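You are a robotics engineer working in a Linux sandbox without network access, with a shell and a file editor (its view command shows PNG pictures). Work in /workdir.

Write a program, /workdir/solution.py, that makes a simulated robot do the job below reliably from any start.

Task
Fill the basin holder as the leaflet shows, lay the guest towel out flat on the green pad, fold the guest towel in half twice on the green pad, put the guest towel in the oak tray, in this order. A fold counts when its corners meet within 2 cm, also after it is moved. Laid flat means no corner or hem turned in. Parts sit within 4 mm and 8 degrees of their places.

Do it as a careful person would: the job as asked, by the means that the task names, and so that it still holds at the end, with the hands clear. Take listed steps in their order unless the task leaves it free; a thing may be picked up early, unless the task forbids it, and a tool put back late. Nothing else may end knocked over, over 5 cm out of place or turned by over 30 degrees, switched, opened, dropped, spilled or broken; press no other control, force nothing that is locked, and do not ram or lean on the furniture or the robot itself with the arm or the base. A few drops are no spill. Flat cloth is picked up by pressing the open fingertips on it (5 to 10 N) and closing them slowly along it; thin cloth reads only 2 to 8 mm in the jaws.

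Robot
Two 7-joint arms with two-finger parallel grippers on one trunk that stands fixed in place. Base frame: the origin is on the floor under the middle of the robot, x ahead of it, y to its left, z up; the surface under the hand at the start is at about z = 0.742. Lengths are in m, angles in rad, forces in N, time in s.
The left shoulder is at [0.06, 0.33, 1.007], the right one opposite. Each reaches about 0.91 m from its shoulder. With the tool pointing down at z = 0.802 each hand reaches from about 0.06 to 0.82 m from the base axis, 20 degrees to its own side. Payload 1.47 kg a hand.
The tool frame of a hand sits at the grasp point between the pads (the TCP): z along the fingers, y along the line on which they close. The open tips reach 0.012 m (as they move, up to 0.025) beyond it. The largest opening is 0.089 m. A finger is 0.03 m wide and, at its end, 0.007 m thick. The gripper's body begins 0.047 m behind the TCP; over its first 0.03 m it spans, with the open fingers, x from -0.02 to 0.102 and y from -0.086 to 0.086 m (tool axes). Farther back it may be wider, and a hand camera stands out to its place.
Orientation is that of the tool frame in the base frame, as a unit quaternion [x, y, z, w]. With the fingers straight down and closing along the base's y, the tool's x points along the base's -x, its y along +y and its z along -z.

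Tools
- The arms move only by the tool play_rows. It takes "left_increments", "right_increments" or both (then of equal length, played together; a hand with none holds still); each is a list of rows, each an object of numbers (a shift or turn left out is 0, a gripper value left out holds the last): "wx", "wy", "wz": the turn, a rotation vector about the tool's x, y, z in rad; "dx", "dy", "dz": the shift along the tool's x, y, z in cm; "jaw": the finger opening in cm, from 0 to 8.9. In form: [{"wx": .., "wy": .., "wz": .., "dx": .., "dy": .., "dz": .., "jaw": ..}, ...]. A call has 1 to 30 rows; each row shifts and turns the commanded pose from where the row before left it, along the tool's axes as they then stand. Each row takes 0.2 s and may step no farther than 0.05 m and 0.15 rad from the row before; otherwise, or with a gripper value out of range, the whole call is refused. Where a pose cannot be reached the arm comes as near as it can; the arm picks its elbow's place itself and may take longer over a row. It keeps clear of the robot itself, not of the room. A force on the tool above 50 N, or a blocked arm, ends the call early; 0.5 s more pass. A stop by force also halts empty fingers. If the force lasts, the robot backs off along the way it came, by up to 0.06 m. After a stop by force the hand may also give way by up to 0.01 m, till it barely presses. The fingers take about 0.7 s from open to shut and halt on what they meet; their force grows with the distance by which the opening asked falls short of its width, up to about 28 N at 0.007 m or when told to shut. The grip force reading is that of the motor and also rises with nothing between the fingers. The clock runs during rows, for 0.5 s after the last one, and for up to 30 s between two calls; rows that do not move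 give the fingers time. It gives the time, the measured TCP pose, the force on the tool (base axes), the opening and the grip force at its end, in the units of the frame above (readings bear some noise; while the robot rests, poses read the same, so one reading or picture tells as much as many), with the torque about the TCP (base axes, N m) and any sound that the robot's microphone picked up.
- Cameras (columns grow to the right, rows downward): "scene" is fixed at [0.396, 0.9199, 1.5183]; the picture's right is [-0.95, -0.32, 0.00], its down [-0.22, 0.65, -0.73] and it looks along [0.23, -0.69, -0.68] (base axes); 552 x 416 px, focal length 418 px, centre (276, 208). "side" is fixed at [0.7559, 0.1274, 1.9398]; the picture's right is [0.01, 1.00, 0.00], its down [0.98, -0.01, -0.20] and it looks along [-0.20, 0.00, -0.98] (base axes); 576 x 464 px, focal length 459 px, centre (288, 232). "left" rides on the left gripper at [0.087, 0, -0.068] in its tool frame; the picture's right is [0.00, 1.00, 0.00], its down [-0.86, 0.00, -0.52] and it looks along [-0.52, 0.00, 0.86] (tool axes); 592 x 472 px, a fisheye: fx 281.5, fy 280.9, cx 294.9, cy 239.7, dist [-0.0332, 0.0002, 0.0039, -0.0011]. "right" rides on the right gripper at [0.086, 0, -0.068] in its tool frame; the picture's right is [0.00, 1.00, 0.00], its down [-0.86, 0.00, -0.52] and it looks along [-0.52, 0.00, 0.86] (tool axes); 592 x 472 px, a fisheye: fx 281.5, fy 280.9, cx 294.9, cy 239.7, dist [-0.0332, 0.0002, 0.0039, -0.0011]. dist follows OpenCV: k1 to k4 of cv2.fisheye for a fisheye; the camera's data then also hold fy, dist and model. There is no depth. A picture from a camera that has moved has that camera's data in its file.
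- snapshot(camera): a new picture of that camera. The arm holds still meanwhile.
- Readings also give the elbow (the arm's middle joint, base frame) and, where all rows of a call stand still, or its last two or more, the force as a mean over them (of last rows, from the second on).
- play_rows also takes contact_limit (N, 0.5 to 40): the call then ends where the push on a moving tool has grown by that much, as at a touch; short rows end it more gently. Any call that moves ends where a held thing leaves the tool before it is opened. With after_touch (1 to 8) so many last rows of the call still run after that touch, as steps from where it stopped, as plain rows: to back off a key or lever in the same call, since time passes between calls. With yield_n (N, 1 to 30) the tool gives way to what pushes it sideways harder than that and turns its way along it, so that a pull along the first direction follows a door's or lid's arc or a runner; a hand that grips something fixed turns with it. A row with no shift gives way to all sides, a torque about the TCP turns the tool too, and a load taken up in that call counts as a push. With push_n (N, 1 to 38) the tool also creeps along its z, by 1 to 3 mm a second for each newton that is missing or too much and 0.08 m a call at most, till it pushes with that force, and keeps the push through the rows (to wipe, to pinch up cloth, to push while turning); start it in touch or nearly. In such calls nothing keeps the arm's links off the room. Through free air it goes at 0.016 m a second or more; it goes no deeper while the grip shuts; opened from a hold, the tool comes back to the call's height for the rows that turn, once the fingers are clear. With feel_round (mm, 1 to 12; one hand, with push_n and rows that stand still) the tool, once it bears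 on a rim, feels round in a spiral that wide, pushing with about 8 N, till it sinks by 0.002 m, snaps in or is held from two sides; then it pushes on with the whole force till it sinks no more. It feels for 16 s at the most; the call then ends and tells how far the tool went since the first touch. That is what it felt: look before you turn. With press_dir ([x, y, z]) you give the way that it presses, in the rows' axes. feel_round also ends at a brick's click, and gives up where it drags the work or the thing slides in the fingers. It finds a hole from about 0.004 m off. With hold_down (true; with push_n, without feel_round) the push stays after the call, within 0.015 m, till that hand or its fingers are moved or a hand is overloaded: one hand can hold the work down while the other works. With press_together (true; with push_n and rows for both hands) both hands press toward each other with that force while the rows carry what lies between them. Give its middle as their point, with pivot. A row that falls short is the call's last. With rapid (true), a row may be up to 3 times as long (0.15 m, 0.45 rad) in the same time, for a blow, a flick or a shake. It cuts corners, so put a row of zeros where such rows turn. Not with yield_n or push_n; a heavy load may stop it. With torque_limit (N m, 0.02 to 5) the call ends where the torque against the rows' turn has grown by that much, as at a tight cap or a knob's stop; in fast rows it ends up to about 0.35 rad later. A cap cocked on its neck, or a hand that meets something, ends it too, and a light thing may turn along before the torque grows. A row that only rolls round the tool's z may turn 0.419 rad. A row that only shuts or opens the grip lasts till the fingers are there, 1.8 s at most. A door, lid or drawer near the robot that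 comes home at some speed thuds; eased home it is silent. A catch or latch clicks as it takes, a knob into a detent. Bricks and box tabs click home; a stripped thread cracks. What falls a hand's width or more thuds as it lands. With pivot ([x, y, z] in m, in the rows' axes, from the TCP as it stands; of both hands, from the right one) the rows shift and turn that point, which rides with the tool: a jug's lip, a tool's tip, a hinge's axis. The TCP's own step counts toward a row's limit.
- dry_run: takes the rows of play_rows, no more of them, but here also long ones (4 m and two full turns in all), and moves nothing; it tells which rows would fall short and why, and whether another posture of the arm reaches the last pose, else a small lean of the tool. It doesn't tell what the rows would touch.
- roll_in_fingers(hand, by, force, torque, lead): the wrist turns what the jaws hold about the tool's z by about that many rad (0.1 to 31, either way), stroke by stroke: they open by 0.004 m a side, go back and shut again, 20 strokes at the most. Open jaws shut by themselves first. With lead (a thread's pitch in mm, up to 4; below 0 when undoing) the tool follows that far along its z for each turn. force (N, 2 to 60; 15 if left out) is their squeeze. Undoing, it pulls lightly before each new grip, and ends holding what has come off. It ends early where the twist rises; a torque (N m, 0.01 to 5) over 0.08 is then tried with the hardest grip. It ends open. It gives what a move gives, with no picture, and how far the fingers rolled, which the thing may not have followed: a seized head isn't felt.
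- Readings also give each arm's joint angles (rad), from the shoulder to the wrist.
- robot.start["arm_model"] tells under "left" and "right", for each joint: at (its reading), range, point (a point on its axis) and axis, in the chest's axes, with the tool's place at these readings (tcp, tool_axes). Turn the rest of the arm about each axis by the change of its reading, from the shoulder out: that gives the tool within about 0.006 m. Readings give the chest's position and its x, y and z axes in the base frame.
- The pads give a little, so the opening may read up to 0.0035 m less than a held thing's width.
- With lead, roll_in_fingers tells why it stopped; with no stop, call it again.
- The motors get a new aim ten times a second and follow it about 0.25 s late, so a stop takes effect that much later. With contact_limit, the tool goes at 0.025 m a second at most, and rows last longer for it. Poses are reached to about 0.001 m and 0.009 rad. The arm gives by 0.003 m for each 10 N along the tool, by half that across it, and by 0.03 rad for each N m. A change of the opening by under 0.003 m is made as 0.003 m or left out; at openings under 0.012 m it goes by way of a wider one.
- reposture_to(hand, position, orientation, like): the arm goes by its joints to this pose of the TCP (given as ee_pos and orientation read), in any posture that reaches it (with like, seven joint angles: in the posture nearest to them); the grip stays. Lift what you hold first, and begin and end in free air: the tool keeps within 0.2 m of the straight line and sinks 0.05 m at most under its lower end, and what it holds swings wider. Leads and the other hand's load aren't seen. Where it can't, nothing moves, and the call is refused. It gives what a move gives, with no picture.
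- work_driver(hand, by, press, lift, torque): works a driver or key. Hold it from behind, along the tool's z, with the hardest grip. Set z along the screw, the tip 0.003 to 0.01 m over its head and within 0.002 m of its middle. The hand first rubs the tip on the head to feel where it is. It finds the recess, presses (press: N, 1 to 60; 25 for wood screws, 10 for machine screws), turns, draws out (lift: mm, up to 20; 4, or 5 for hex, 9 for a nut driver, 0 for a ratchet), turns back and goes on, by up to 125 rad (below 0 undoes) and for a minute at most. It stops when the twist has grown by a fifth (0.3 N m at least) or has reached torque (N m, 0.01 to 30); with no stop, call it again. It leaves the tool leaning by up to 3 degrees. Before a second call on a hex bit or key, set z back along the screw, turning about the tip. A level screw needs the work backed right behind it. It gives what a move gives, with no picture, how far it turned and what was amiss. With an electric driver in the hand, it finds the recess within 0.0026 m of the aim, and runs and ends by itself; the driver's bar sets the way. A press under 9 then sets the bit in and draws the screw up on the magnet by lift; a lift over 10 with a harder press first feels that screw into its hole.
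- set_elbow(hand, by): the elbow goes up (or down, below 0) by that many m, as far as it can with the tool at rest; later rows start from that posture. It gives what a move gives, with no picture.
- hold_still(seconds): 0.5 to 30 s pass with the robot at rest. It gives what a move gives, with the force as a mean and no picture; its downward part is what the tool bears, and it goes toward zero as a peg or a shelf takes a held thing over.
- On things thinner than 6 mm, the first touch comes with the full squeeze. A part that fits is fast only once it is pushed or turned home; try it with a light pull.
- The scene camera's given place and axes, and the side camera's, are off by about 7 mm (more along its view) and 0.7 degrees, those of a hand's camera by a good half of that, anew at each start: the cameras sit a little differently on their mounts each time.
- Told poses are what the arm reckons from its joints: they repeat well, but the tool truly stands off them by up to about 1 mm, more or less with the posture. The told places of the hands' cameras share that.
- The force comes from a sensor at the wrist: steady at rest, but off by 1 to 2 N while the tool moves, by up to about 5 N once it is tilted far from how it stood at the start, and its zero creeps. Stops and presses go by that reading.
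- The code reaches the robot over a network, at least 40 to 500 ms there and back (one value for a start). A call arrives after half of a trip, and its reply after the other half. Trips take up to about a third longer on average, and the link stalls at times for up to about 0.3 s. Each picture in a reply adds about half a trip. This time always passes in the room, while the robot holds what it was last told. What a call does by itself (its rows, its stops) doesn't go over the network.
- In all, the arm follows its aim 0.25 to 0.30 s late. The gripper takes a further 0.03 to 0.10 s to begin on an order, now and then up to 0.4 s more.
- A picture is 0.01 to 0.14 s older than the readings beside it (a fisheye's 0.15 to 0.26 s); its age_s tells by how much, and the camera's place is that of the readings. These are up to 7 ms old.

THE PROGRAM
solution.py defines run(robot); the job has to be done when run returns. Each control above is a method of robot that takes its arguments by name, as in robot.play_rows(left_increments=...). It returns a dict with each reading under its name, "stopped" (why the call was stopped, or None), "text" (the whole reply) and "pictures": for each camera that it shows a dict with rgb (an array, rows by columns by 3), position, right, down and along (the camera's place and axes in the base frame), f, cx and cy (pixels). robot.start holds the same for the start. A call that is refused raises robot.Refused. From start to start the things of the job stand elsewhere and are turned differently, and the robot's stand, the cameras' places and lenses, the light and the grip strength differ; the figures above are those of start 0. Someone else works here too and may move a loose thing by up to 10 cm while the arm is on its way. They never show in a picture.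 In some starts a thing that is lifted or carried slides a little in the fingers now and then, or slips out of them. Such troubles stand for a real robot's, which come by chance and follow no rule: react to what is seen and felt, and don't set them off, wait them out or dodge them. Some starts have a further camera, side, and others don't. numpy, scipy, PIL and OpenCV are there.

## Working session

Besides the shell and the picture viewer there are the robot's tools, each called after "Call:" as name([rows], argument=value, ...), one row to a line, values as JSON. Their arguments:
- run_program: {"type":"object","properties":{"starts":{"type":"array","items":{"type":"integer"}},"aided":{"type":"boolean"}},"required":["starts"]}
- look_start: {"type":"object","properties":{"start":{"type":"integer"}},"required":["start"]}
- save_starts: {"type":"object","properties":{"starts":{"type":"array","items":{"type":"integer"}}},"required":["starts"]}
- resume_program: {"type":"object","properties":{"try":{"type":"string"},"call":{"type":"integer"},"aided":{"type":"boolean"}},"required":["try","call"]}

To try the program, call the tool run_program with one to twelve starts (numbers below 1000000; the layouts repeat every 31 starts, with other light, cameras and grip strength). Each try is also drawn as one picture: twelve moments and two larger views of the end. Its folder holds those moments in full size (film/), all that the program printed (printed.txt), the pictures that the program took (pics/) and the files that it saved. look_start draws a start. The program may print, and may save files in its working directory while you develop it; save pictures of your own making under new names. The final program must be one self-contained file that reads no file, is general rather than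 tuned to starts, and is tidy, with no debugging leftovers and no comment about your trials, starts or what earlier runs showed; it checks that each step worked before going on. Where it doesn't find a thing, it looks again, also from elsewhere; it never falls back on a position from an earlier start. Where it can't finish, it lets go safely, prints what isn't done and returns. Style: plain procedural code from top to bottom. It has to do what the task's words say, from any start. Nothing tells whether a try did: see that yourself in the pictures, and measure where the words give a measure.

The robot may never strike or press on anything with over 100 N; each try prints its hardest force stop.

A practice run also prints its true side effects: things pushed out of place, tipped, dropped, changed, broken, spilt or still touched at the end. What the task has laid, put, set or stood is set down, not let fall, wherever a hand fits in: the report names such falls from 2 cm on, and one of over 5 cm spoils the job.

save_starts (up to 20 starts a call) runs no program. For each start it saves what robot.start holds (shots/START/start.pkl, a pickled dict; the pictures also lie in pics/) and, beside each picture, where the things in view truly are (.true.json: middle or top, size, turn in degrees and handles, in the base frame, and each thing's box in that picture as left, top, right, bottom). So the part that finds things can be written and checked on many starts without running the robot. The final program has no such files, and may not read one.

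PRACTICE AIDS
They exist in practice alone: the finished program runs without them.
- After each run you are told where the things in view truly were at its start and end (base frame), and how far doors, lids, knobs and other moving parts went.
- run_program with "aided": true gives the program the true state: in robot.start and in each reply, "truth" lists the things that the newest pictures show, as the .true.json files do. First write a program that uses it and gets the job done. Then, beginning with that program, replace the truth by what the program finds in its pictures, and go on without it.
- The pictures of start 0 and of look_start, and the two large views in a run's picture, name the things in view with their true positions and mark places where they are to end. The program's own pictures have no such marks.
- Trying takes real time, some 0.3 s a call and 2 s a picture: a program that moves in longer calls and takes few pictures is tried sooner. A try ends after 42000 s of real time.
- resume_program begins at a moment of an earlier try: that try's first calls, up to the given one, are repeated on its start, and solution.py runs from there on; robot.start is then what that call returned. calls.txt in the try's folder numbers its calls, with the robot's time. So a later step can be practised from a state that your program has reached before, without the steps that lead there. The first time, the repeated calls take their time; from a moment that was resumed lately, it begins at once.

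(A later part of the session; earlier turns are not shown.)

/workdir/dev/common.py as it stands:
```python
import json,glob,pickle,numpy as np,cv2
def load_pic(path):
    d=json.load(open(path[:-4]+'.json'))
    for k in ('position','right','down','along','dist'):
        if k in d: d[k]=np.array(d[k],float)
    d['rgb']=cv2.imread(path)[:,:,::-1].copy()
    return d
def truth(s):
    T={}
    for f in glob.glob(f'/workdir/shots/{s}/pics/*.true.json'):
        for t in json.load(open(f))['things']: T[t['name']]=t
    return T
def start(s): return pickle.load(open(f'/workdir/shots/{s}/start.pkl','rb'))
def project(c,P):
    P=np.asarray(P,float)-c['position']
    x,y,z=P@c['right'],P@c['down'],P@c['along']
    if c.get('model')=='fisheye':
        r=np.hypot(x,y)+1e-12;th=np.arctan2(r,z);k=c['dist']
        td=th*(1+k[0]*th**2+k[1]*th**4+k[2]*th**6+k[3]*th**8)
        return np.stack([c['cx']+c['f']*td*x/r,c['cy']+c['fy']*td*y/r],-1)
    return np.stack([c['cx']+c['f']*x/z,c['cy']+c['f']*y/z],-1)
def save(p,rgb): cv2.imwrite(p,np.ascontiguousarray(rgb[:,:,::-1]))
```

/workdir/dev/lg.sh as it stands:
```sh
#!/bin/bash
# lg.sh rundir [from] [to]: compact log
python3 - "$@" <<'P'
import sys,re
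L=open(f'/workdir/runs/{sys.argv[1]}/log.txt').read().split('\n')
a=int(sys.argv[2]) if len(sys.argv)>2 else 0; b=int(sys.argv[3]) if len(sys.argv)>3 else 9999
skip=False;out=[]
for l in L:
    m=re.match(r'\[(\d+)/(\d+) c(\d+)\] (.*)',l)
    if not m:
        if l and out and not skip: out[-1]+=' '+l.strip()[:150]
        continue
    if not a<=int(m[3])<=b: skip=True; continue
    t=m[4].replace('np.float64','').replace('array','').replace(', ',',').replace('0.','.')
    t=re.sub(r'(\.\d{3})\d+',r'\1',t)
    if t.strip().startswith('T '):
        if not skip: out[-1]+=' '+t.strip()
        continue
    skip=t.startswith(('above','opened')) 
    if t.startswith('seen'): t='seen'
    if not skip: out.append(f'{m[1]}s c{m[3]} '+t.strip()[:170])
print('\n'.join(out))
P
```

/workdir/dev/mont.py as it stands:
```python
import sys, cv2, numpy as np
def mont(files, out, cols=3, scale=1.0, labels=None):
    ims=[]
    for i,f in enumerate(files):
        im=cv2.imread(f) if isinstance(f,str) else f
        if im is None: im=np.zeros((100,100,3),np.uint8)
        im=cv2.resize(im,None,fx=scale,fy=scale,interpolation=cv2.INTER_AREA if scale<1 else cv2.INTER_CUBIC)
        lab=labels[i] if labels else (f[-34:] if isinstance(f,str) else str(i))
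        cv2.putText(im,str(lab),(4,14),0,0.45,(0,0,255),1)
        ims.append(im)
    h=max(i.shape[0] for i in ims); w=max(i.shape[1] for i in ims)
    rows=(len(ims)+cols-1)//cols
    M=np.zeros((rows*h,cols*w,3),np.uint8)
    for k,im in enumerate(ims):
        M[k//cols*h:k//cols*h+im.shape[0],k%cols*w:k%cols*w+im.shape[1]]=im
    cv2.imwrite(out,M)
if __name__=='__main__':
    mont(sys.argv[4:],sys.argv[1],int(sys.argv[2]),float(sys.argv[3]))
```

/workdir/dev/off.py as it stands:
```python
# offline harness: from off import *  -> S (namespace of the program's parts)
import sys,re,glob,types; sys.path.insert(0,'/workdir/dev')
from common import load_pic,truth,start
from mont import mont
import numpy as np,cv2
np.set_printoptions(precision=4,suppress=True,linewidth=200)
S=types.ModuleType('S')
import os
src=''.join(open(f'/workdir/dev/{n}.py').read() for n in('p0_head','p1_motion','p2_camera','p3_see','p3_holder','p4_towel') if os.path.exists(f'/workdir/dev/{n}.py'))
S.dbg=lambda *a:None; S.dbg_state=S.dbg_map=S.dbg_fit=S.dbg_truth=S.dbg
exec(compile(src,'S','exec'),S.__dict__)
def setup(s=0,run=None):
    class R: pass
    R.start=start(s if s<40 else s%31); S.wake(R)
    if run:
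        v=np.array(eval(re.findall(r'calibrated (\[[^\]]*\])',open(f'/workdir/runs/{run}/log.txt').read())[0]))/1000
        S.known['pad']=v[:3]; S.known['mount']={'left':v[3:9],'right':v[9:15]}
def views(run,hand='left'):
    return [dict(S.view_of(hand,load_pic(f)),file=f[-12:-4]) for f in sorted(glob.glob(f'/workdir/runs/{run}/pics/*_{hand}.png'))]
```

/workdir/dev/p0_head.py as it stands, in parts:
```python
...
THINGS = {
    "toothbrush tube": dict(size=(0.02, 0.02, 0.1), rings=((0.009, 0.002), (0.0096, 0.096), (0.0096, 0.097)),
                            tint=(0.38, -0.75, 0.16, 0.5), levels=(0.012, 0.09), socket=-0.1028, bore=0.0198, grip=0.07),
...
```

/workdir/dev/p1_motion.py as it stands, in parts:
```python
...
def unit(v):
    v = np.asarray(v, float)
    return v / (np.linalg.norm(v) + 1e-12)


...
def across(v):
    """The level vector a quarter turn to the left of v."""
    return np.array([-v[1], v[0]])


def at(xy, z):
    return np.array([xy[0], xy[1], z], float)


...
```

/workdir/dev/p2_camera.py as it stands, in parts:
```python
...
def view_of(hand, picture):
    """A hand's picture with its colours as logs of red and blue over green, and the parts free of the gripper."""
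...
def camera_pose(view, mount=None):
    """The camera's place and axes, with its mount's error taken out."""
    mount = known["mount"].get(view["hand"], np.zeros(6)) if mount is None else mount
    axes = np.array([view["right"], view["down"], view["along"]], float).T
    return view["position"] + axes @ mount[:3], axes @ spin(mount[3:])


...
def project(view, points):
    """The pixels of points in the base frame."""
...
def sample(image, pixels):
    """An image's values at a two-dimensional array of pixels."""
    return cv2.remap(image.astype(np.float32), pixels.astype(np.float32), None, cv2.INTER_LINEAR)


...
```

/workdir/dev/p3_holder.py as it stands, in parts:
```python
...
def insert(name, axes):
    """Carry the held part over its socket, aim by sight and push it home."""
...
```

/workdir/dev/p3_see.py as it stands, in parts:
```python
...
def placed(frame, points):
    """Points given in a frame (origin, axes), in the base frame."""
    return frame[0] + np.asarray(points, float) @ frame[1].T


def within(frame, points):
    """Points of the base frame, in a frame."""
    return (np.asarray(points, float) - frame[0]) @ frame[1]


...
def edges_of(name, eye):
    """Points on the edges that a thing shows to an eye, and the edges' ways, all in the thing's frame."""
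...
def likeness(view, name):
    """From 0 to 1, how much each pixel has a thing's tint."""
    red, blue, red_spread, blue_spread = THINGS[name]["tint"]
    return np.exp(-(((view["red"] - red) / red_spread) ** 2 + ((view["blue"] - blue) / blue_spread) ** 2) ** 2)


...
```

```bash
cd /workdir; dev/lg.sh 015_start23 112 175 | grep -v -e ' locate ' -e 'seated?' | cut -c1-190 | sed 's/toothbrush //;s/tooth //;s/basin //;s/ bottle//;s/wrapped //' | head -50; echo; sed -n 98,106p runs/015_start18/calls.txt | cut -c1-200; sed -n 98,106p runs/015_start18/joints.txt | cut -c1-100; ls runs/015_start18/pics | grep left.png | tr '\n' ' ' | cut -c200-700;  ls runs/015_start25/pics | grep left.png | tr '\n' ' ' | cut -c1-400
```

```text
197s c112 again soap [.001 .001 .   ] .75
203s c115 gripped .050 ERR soap[0,1,-1] tilt0 foot.74
208s c119 hold [. . .] [. . .] .0
208s c119 hold ERR soap[1,0,0] tilt0 foot.856
208s c119 again holder [.001 .    .001] 1.0
210s c121 hold [. . .] [. . .] .0
210s c121 hold ERR soap[1,1,0] tilt0 foot.779
210s c121 again holder [. . .] 1.0
214s c123 ! play_rows stopped in row 4 (left hand): the force on the tool changed by as much as was asked; the commanded pose now lies on the row's line,as far along as th
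214s c123 pushed .020 ERR soap[0,1,0] tilt0 foot.772
231s c124 ! play_rows the left tool went since the first touch: [.001,.000,-.000]
231s c124 felt .020 ERR soap[1,1,0] tilt0 foot.772
231s c124 TROUBLE the soap does not go into its socket
234s c126 hold [-.    -.    -.001] [-.    -.053  .   ] .82
234s c126 hold ERR soap[0,0,0] tilt0 foot.857
238s c128 ! play_rows stopped in row 1 (left hand): the force on the tool changed by as much as was asked; the commanded pose now lies on the row's line,as far along as th
251s c137 stock ERR tube[1,-1,-9] beak[7,-1,-10] blue? pink? soap[1,0,0] hold[-492,379,-2]
262s c143 stock ERR tube[2,-1,-9] beak[5,-5,-10] blue[4,-6,-10] pink[4,-9,-9] soap[0,0,0] hold[-413,527,1]
262s c143 plan soap .162 [(([.57 ,.253,.79 ]),(-.126),(.0)),(([.426,.74 ,.802]),(.007),(.0))]
262s c143 plan soap .162 [(([.57 ,.253,.79 ]),(-.126),(.0)),(([.426,.74 ,.802]),(.007),(.0))]
266s c145 again soap [-. -.  .] .62
272s c148 gripped .050 ERR soap[0,0,-1] tilt0 foot.74
279s c152 hold [-.003  .001  .002] [ .    -.009  .   ] .71
279s c152 hold ERR soap[0,0,0] tilt0 foot.862
279s c152 again holder [-.006  .001 -.003] .69
282s c154 hold [-.001  .    -.001] [ .    -.073  .   ] .94
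282s c154 hold ERR soap[-2,-1,-2] tilt1 foot.787
282s c154 again holder [-.001 -.001  .001] .59
282s c154 TROUBLE the holder has moved
285s c156 hold [-.001 -.     .   ] [ .    -.031  .   ] .67
285s c156 hold ERR soap[-2,-2,-2] tilt1 foot.864
290s c158 ! play_rows stopped in row 1 (left hand): the force on the tool changed by as much as was asked; the commanded pose now lies on the row's line,as far along as th
303s c167 stock ERR tube[1,-1,-9] beak[5,-1,-10] blue? pink[1,-2,-9] soap[1,-2,0] hold[-497,383,-6]
315s c173 stock ERR tube[3,-1,-9] beak[5,-5,-10] blue[4,-6,-10] pink[4,-9,-9] soap[0,-2,0] hold[-414,530,-1]
315s c173 plan soap .172 [(([.516,.584,.79 ]),(.520),(.0)),(([.233,.743,.8  ]),(-.009),(.0))]
315s c173 plan soap .172 [(([.516,.584,.79 ]),(.520),(.0)),(([.233,.743,.8  ]),(-.009),(.0))]
319s c175 again soap [.001 .001 .   ] .67

98 165.9 s play_rows
99 166.1 s snapshot
100 167.5 s play_rows
101 170.1 s play_rows
102 171.3 s play_rows
103 172.7 s play_rows
104 174.7 s play_rows
105 174.9 s snapshot
106 176.3 s play_rows
142 play_rows l [0.32,0.24,0.88] [0.14,-0.59,0.19,2.81,0.12,0.91,-0.05] e1.28 r [0.4,-0.4,1.02] [-0.
143 play_rows l [0.64,0.24,1.06] [-0.02,0.04,0.2,1.89,-0.12,0.77,0.24] e1.30 r [0.4,-0.4,1.02] [-0.0
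145 play_rows l [0.55,0.47,1.06] [-0.2,-0.21,-0.12,2.15,0.16,0.77,-0.42] e1.30 r [0.4,-0.4,1.02] [-0
147 play_rows l [0.47,0.36,1.06] [0.01,-0.27,-0.17,2.08,0.16,1.3,-1.39] e1.30 r [0.4,-0.4,1.02] [-0.
149 play_rows l [0.62,0.29,1.06] [-0.08,0.0,0.24,1.92,-0.33,0.88,0.78] e1.30 r [0.4,-0.4,1.02] [-0.0
151 play_rows l [0.53,0.52,1.06] [-0.25,-0.24,-0.1,2.19,-0.09,0.74,0.15] e1.30 r [0.4,-0.4,1.02] [-0
153 play_rows l [0.45,0.41,1.06] [0.03,-0.38,-0.26,2.18,0.08,1.23,-0.99] e1.30 r [0.4,-0.4,1.02] [-0
left.png 072_left.png 075_left.png 077_left.png 080_left.png 082_left.png 091_left.png 098_left.png 102_left.png 104_left.png 106_left.png 110_left.png 118_left.png 120_left.png 123_left.png 130_left.png 133_left.png 135_left.png 138_left.png 140_left.png 148_left.png 150_left.png 153_left.png 155_left.png 163_left.png 166_left.png 169_left.png 171_left.png 174_left.png 176_left.png 179_left.png 181_left.png 183_left.png 186_left.png 
000_left.png 005_left.png 009_left.png 014_left.png 016_left.png 019_left.png 022_left.png 024_left.png 027_left.png 029_left.png 032_left.png 034_left.png 037_left.png 046_left.png 049_left.png 052_left.png 061_left.png 063_left.png 067_left.png 070_left.png 072_left.png 075_left.png 077_left.png 080_left.png 082_left.png 085_left.png 093_left.png 096_left.png 098_left.png 107_left.png 109_left.p
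```

```bash
cd /workdir; cat > dev/ov.py <<'E'
# ov.py run start pic name ... : overlay
import sys; sys.path.insert(0,'/workdir/dev')
from off import *
def pic(run,n,hand='left'): return S.view_of(hand,load_pic(f'/workdir/runs/{run}/pics/{n:03d}_{hand}.png'))
def draw(v,items,scale=1):
    im=v['rgb'].astype(np.uint8)[...,::-1].copy(); im[~v['free']]=im[~v['free']]//2+np.array([60,0,0],np.uint8)
    im=cv2.resize(im,None,fx=scale,fy=scale,interpolation=cv2.INTER_CUBIC)
    for n,f in items:
        P=S.placed(f,S.edges_of(n,S.within(f,S.camera_pose(v)[0]))[0])
        for p in S.project(v,P): cv2.circle(im,tuple(np.rint((p+.5)*scale-.5).astype(int)),1,(0,0,255),-1)
    return im
E
ls runs/015_start23/pics | grep left.png | tr '\n' ' ' | cut -c300-600; echo; python3 - <<'E'
import sys; sys.path.insert(0,'/workdir/dev')
from ov import *
ims=[]
for run,s,ns in(('015_start18',18,(104,106,110)),('015_start25',25,(46,49)),('015_start1',1,(33,))):
    setup(s,run)
    for n in ns: ims.append(draw(pic(run,n),[]))
mont(ims,'/workdir/v/a.png',3,0.9)
E
```

```text
091_left.png 094_left.png 096_left.png 105_left.png 107_left.png 114_left.png 116_left.png 125_left.png 127_left.png 135_left.png 137_left.png 145_left.png 147_left.png 154_left.png 162_left.png 164_left.png 166_left.png 168_left.png 171_left.png 173_left.png 175_left.png 183_left.png 185_left.png 18
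```

View /workdir/v/a.png

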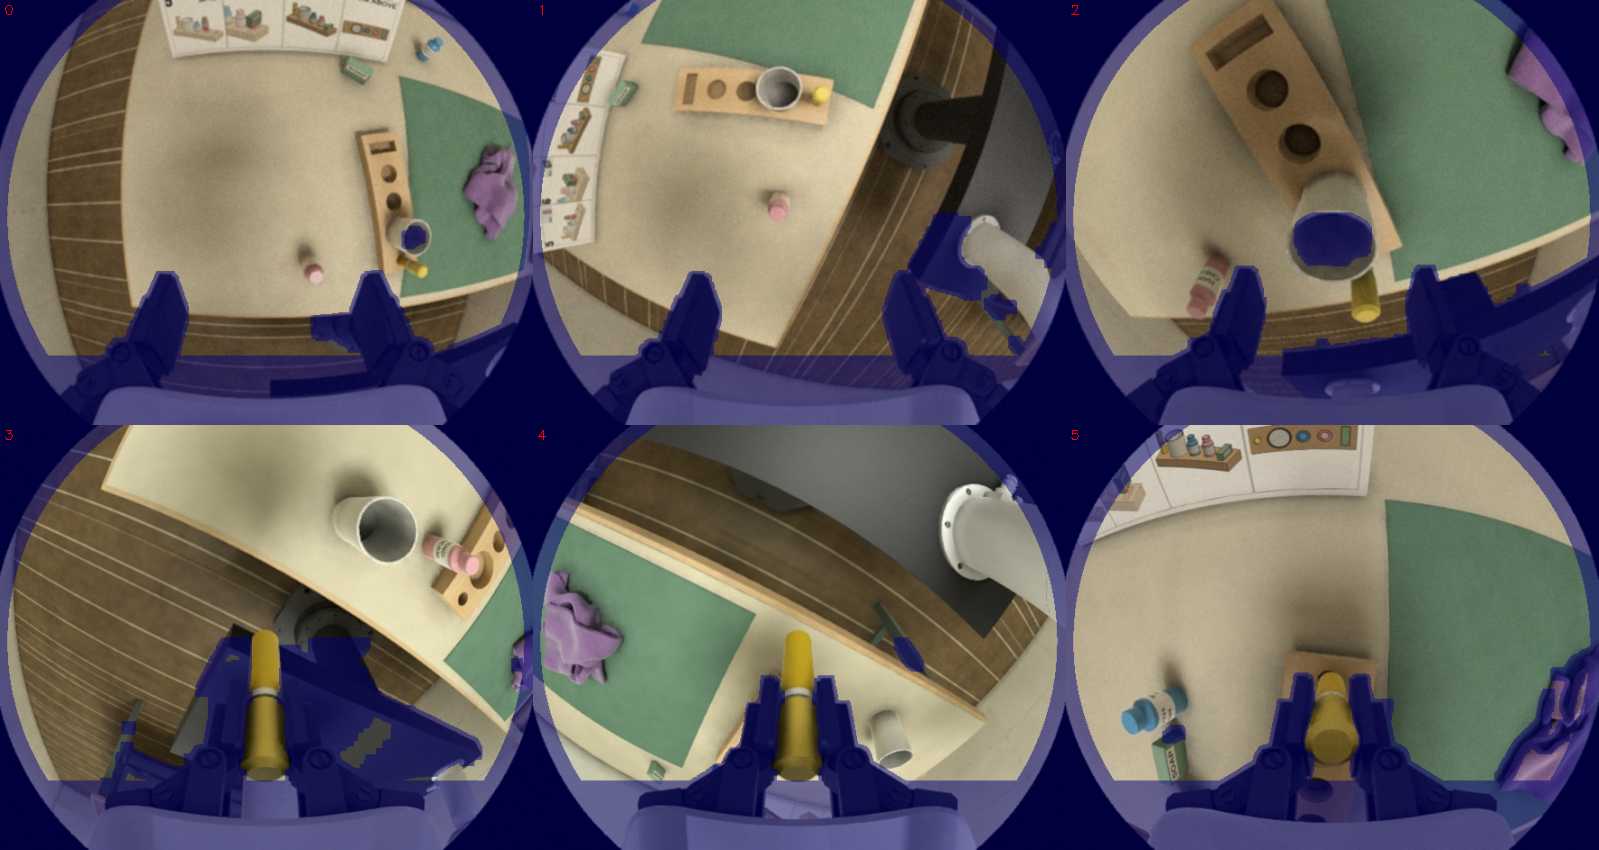

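```bash
cd /workdir; cat > solution.py <<'E'
import numpy as np
def show(tag,r):
    t=[t for t in r.get('truth',[]) if 'beaker' in t['name']]
    print(tag,np.round(r['left_ee_pos'],4),r['left_force'],r['left_opening'],r['left_grasp_force'],[{k:v for k,v in x.items() if k not in('name','box','size')} for x in t],r['stopped'],'thud' in r['text'])
def run(robot):
    show('start',robot.start)
    robot.snapshot(camera='left'); robot.snapshot(camera='scene')
    for w in (5.7,6.0,6.8):
        show(w,robot.play_rows(left_increments=[{'jaw':w}])); robot.snapshot(camera='left')
E
```

```text
(no output)
```

Call:
resume_program(try="015_start18", call=101, aided=true)

```text
start 18: the program ran to its end; ended at 176 s after 8 calls; force stops 0; side effects: none; picture: runs/016_start18/film.png
truly, at the start (base frame, m): basin holder middle [0.591, 0.255, 0.756], turned 12.0 degrees; toothbrush tube middle [0.772, 0.254, 0.79], turned -96.0 degrees; tooth beaker middle [0.635, 0.411, 0.783], turned -116.0 degrees; mouthwash bottle middle [0.923, 0.13, 0.782], turned 163.0 degrees; hand cream bottle middle [0.487, 0.401, 0.782], turned 160.0 degrees; wrapped soap middle [0.832, 0.309, 0.762], turned -28.0 degrees; guest towel middle [0.637, -0.066, 0.765], its own corners [[0.518, -0.054, 0.745], [0.61, -0.137, 0.745], [0.759, -0.183, 0.745], [0.541, -0.064, 0.789]], 27% lying open; green pad top [0.628, -0.05, 0.742], turned -90.0 degrees; towel tray top [0.588, -0.44, 0.746], turned -90.0 degrees; oak tray middle [0.588, -0.44, 0.754], turned -90.0 degrees
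truly, at the end (base frame, m): basin holder middle [0.592, 0.254, 0.756], turned 12.0 degrees; toothbrush tube middle [0.492, 0.233, 0.8], turned -112.0 degrees; tooth beaker middle [0.128, 0.34, 0.027], turned -167.0 degrees; mouthwash bottle middle [0.923, 0.13, 0.782], turned 163.0 degrees; hand cream bottle middle [0.487, 0.401, 0.782], turned 160.0 degrees; wrapped soap middle [0.832, 0.309, 0.762], turned -28.0 degrees; guest towel middle [0.637, -0.066, 0.765], its own corners [[0.518, -0.054, 0.745], [0.61, -0.137, 0.745], [0.759, -0.183, 0.745], [0.541, -0.064, 0.789]], 27% lying open; green pad top [0.628, -0.05, 0.742], turned -90.0 degrees; towel tray top [0.588, -0.44, 0.746], turned -90.0 degrees; oak tray middle [0.588, -0.44, 0.754], turned -90.0 degrees
start [0.3585 0.4438 0.8123] [0.1, -0.2, 0.0] 0.0536 28.6 [{'centre': [0.36, 0.444, 0.792], 'yaw': -117.0, 'tilt': 3, 'foot_top_z': [0.748, 0.837]}] None False
5.7 [0.3587 0.4434 0.8125] [0.0, -0.3, 0.0] 0.0564 0.2 [{'centre': [0.236, 0.372, 0.18], 'yaw': 12.0, 'tilt': 102, 'foot_top_z': [0.136, 0.224]}] None True
6.0 [0.3587 0.4434 0.8124] [0.1, -0.1, 0.0] 0.0596 0.1 [{'centre': [0.131, 0.341, 0.027], 'yaw': -167.0, 'tilt': 89, 'foot_top_z': [-0.004, 0.058]}] None False
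6.8 [0.3587 0.4434 0.8124] [0.1, -0.1, 0.0] 0.0676 0.1 [{'centre': [0.128, 0.34, 0.027], 'yaw': -167.0, 'tilt': 89, 'foot_top_z': [-0.007, 0.061]}] None False
```

```bash
cd /workdir; ls runs/015_start29/pics | grep left.png | tr '\n' ' ' | cut -c100-400; python3 - <<'E'
import sys; sys.path.insert(0,'/workdir/dev')
from ov import *
ims=[]
run='015_start29'; setup(29,run)
Vs=views(run); print([v['file'] for v in Vs][8:20])
for v in Vs[12:15]: ims.append(v['rgb'].astype(np.uint8)[...,::-1].copy())
for v in Vs[12:15]: ims.append(cv2.cvtColor((S.likeness(v,'tooth beaker')*255).astype(np.uint8),cv2.COLOR_GRAY2BGR))
mont(ims,'/workdir/v/a.png',3,0.9)
E
```

```text
.png 033_left.png 041_left.png 044_left.png 054_left.png 056_left.png 059_left.png 061_left.png 064_left.png 067_left.png 069_left.png 072_left.png 074_left.png 077_left.png 079_left.png 083_left.png 085_left.png 087_left.png 090_left.png 093_left.png 095_left.png 098_left.png 100_left.png 102_left.p
['033_left', '041_left', '044_left', '054_left', '056_left', '059_left', '061_left', '064_left', '067_left', '069_left', '072_left', '074_left']
```

View /workdir/v/a.png

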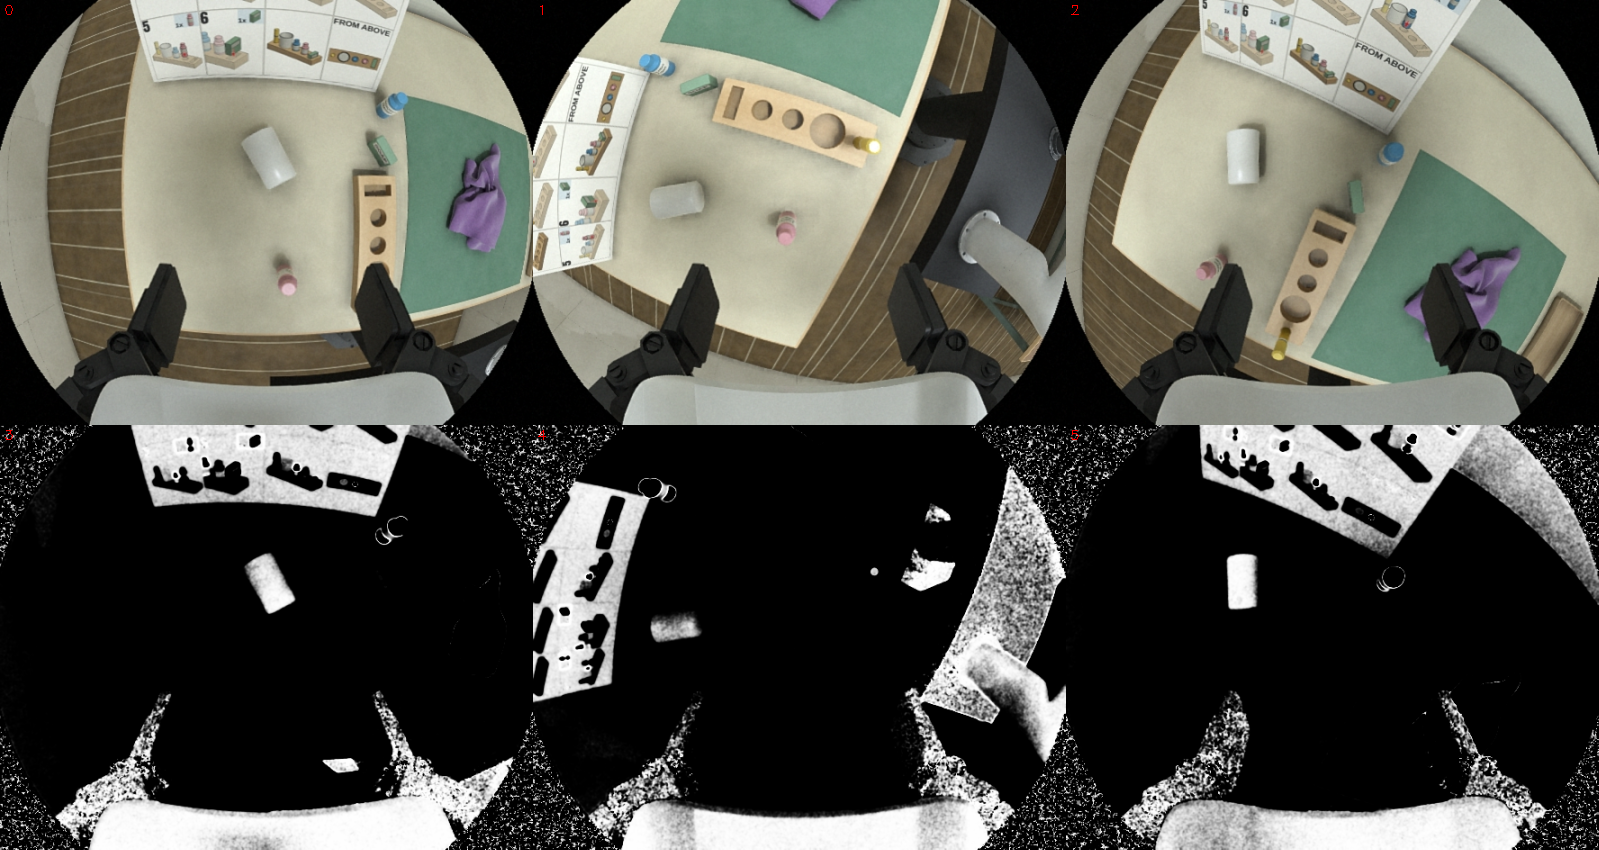

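```bash
cd /workdir; python3 - <<'E'
import sys; sys.path.insert(0,'/workdir/dev')
from ov import *
ims=[]
for run,s in(('015_start30',30),('015_start5',5),('015_start23',23)):
  setup(s,run); Vs=views(run); T=truth(s)
  for n in ('toothbrush tube','mouthwash bottle','wrapped soap','tooth beaker'):
    c=np.array(T[n]['centre']); best=None
    for v in Vs[:{'toothbrush tube':7,'tooth beaker':16}.get(n,26)]:
        o=S.camera_pose(v)[0]; d=np.linalg.norm(o-c); side=np.linalg.norm((o-c)[:2])/d
        px=S.project(v,c[None])[0]
        if 30<px[0]<560 and 30<px[1]<330 and side>.55 and (best is None or d<best[0]): best=(d,v)
    d,v=best; o=S.camera_pose(v)[0]; u=S.at(S.across(S.unit((c-o)[:2])),0)*-1
    g=np.mgrid[0.115:-0.01:-0.0004,-.04:.04:.0004]
    P=S.at(c,.74)+g[0][...,None]*S.UP+g[1][...,None]*u
    im=S.sample(v['rgb'],S.project(v,P)).astype(np.uint8)[...,::-1].copy()
    for z in range(0,12): cv2.line(im,(0,int((.115-z/100)/.0004)),(8,int((.115-z/100)/.0004)),(0,0,255))
    ims.append(im)
mont(ims,'/workdir/v/a.png',6,1.2)
print({k:v for k,v in T['toothbrush tube'].items()}, T['wrapped soap'])
E
```

```text
{'name': 'toothbrush tube', 'centre': [0.757, 0.409, 0.79], 'size': [0.02, 0.02, 0.1], 'yaw': -102.0, 'tilt': 0, 'foot_top_z': [0.74, 0.84], 'box': [186, 328, 209, 367]} {'name': 'wrapped soap', 'centre': [0.676, 0.39, 0.762], 'size': [0.018, 0.05, 0.045], 'yaw': -154.0, 'tilt': 0, 'foot_top_z': [0.74, 0.785]}
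```

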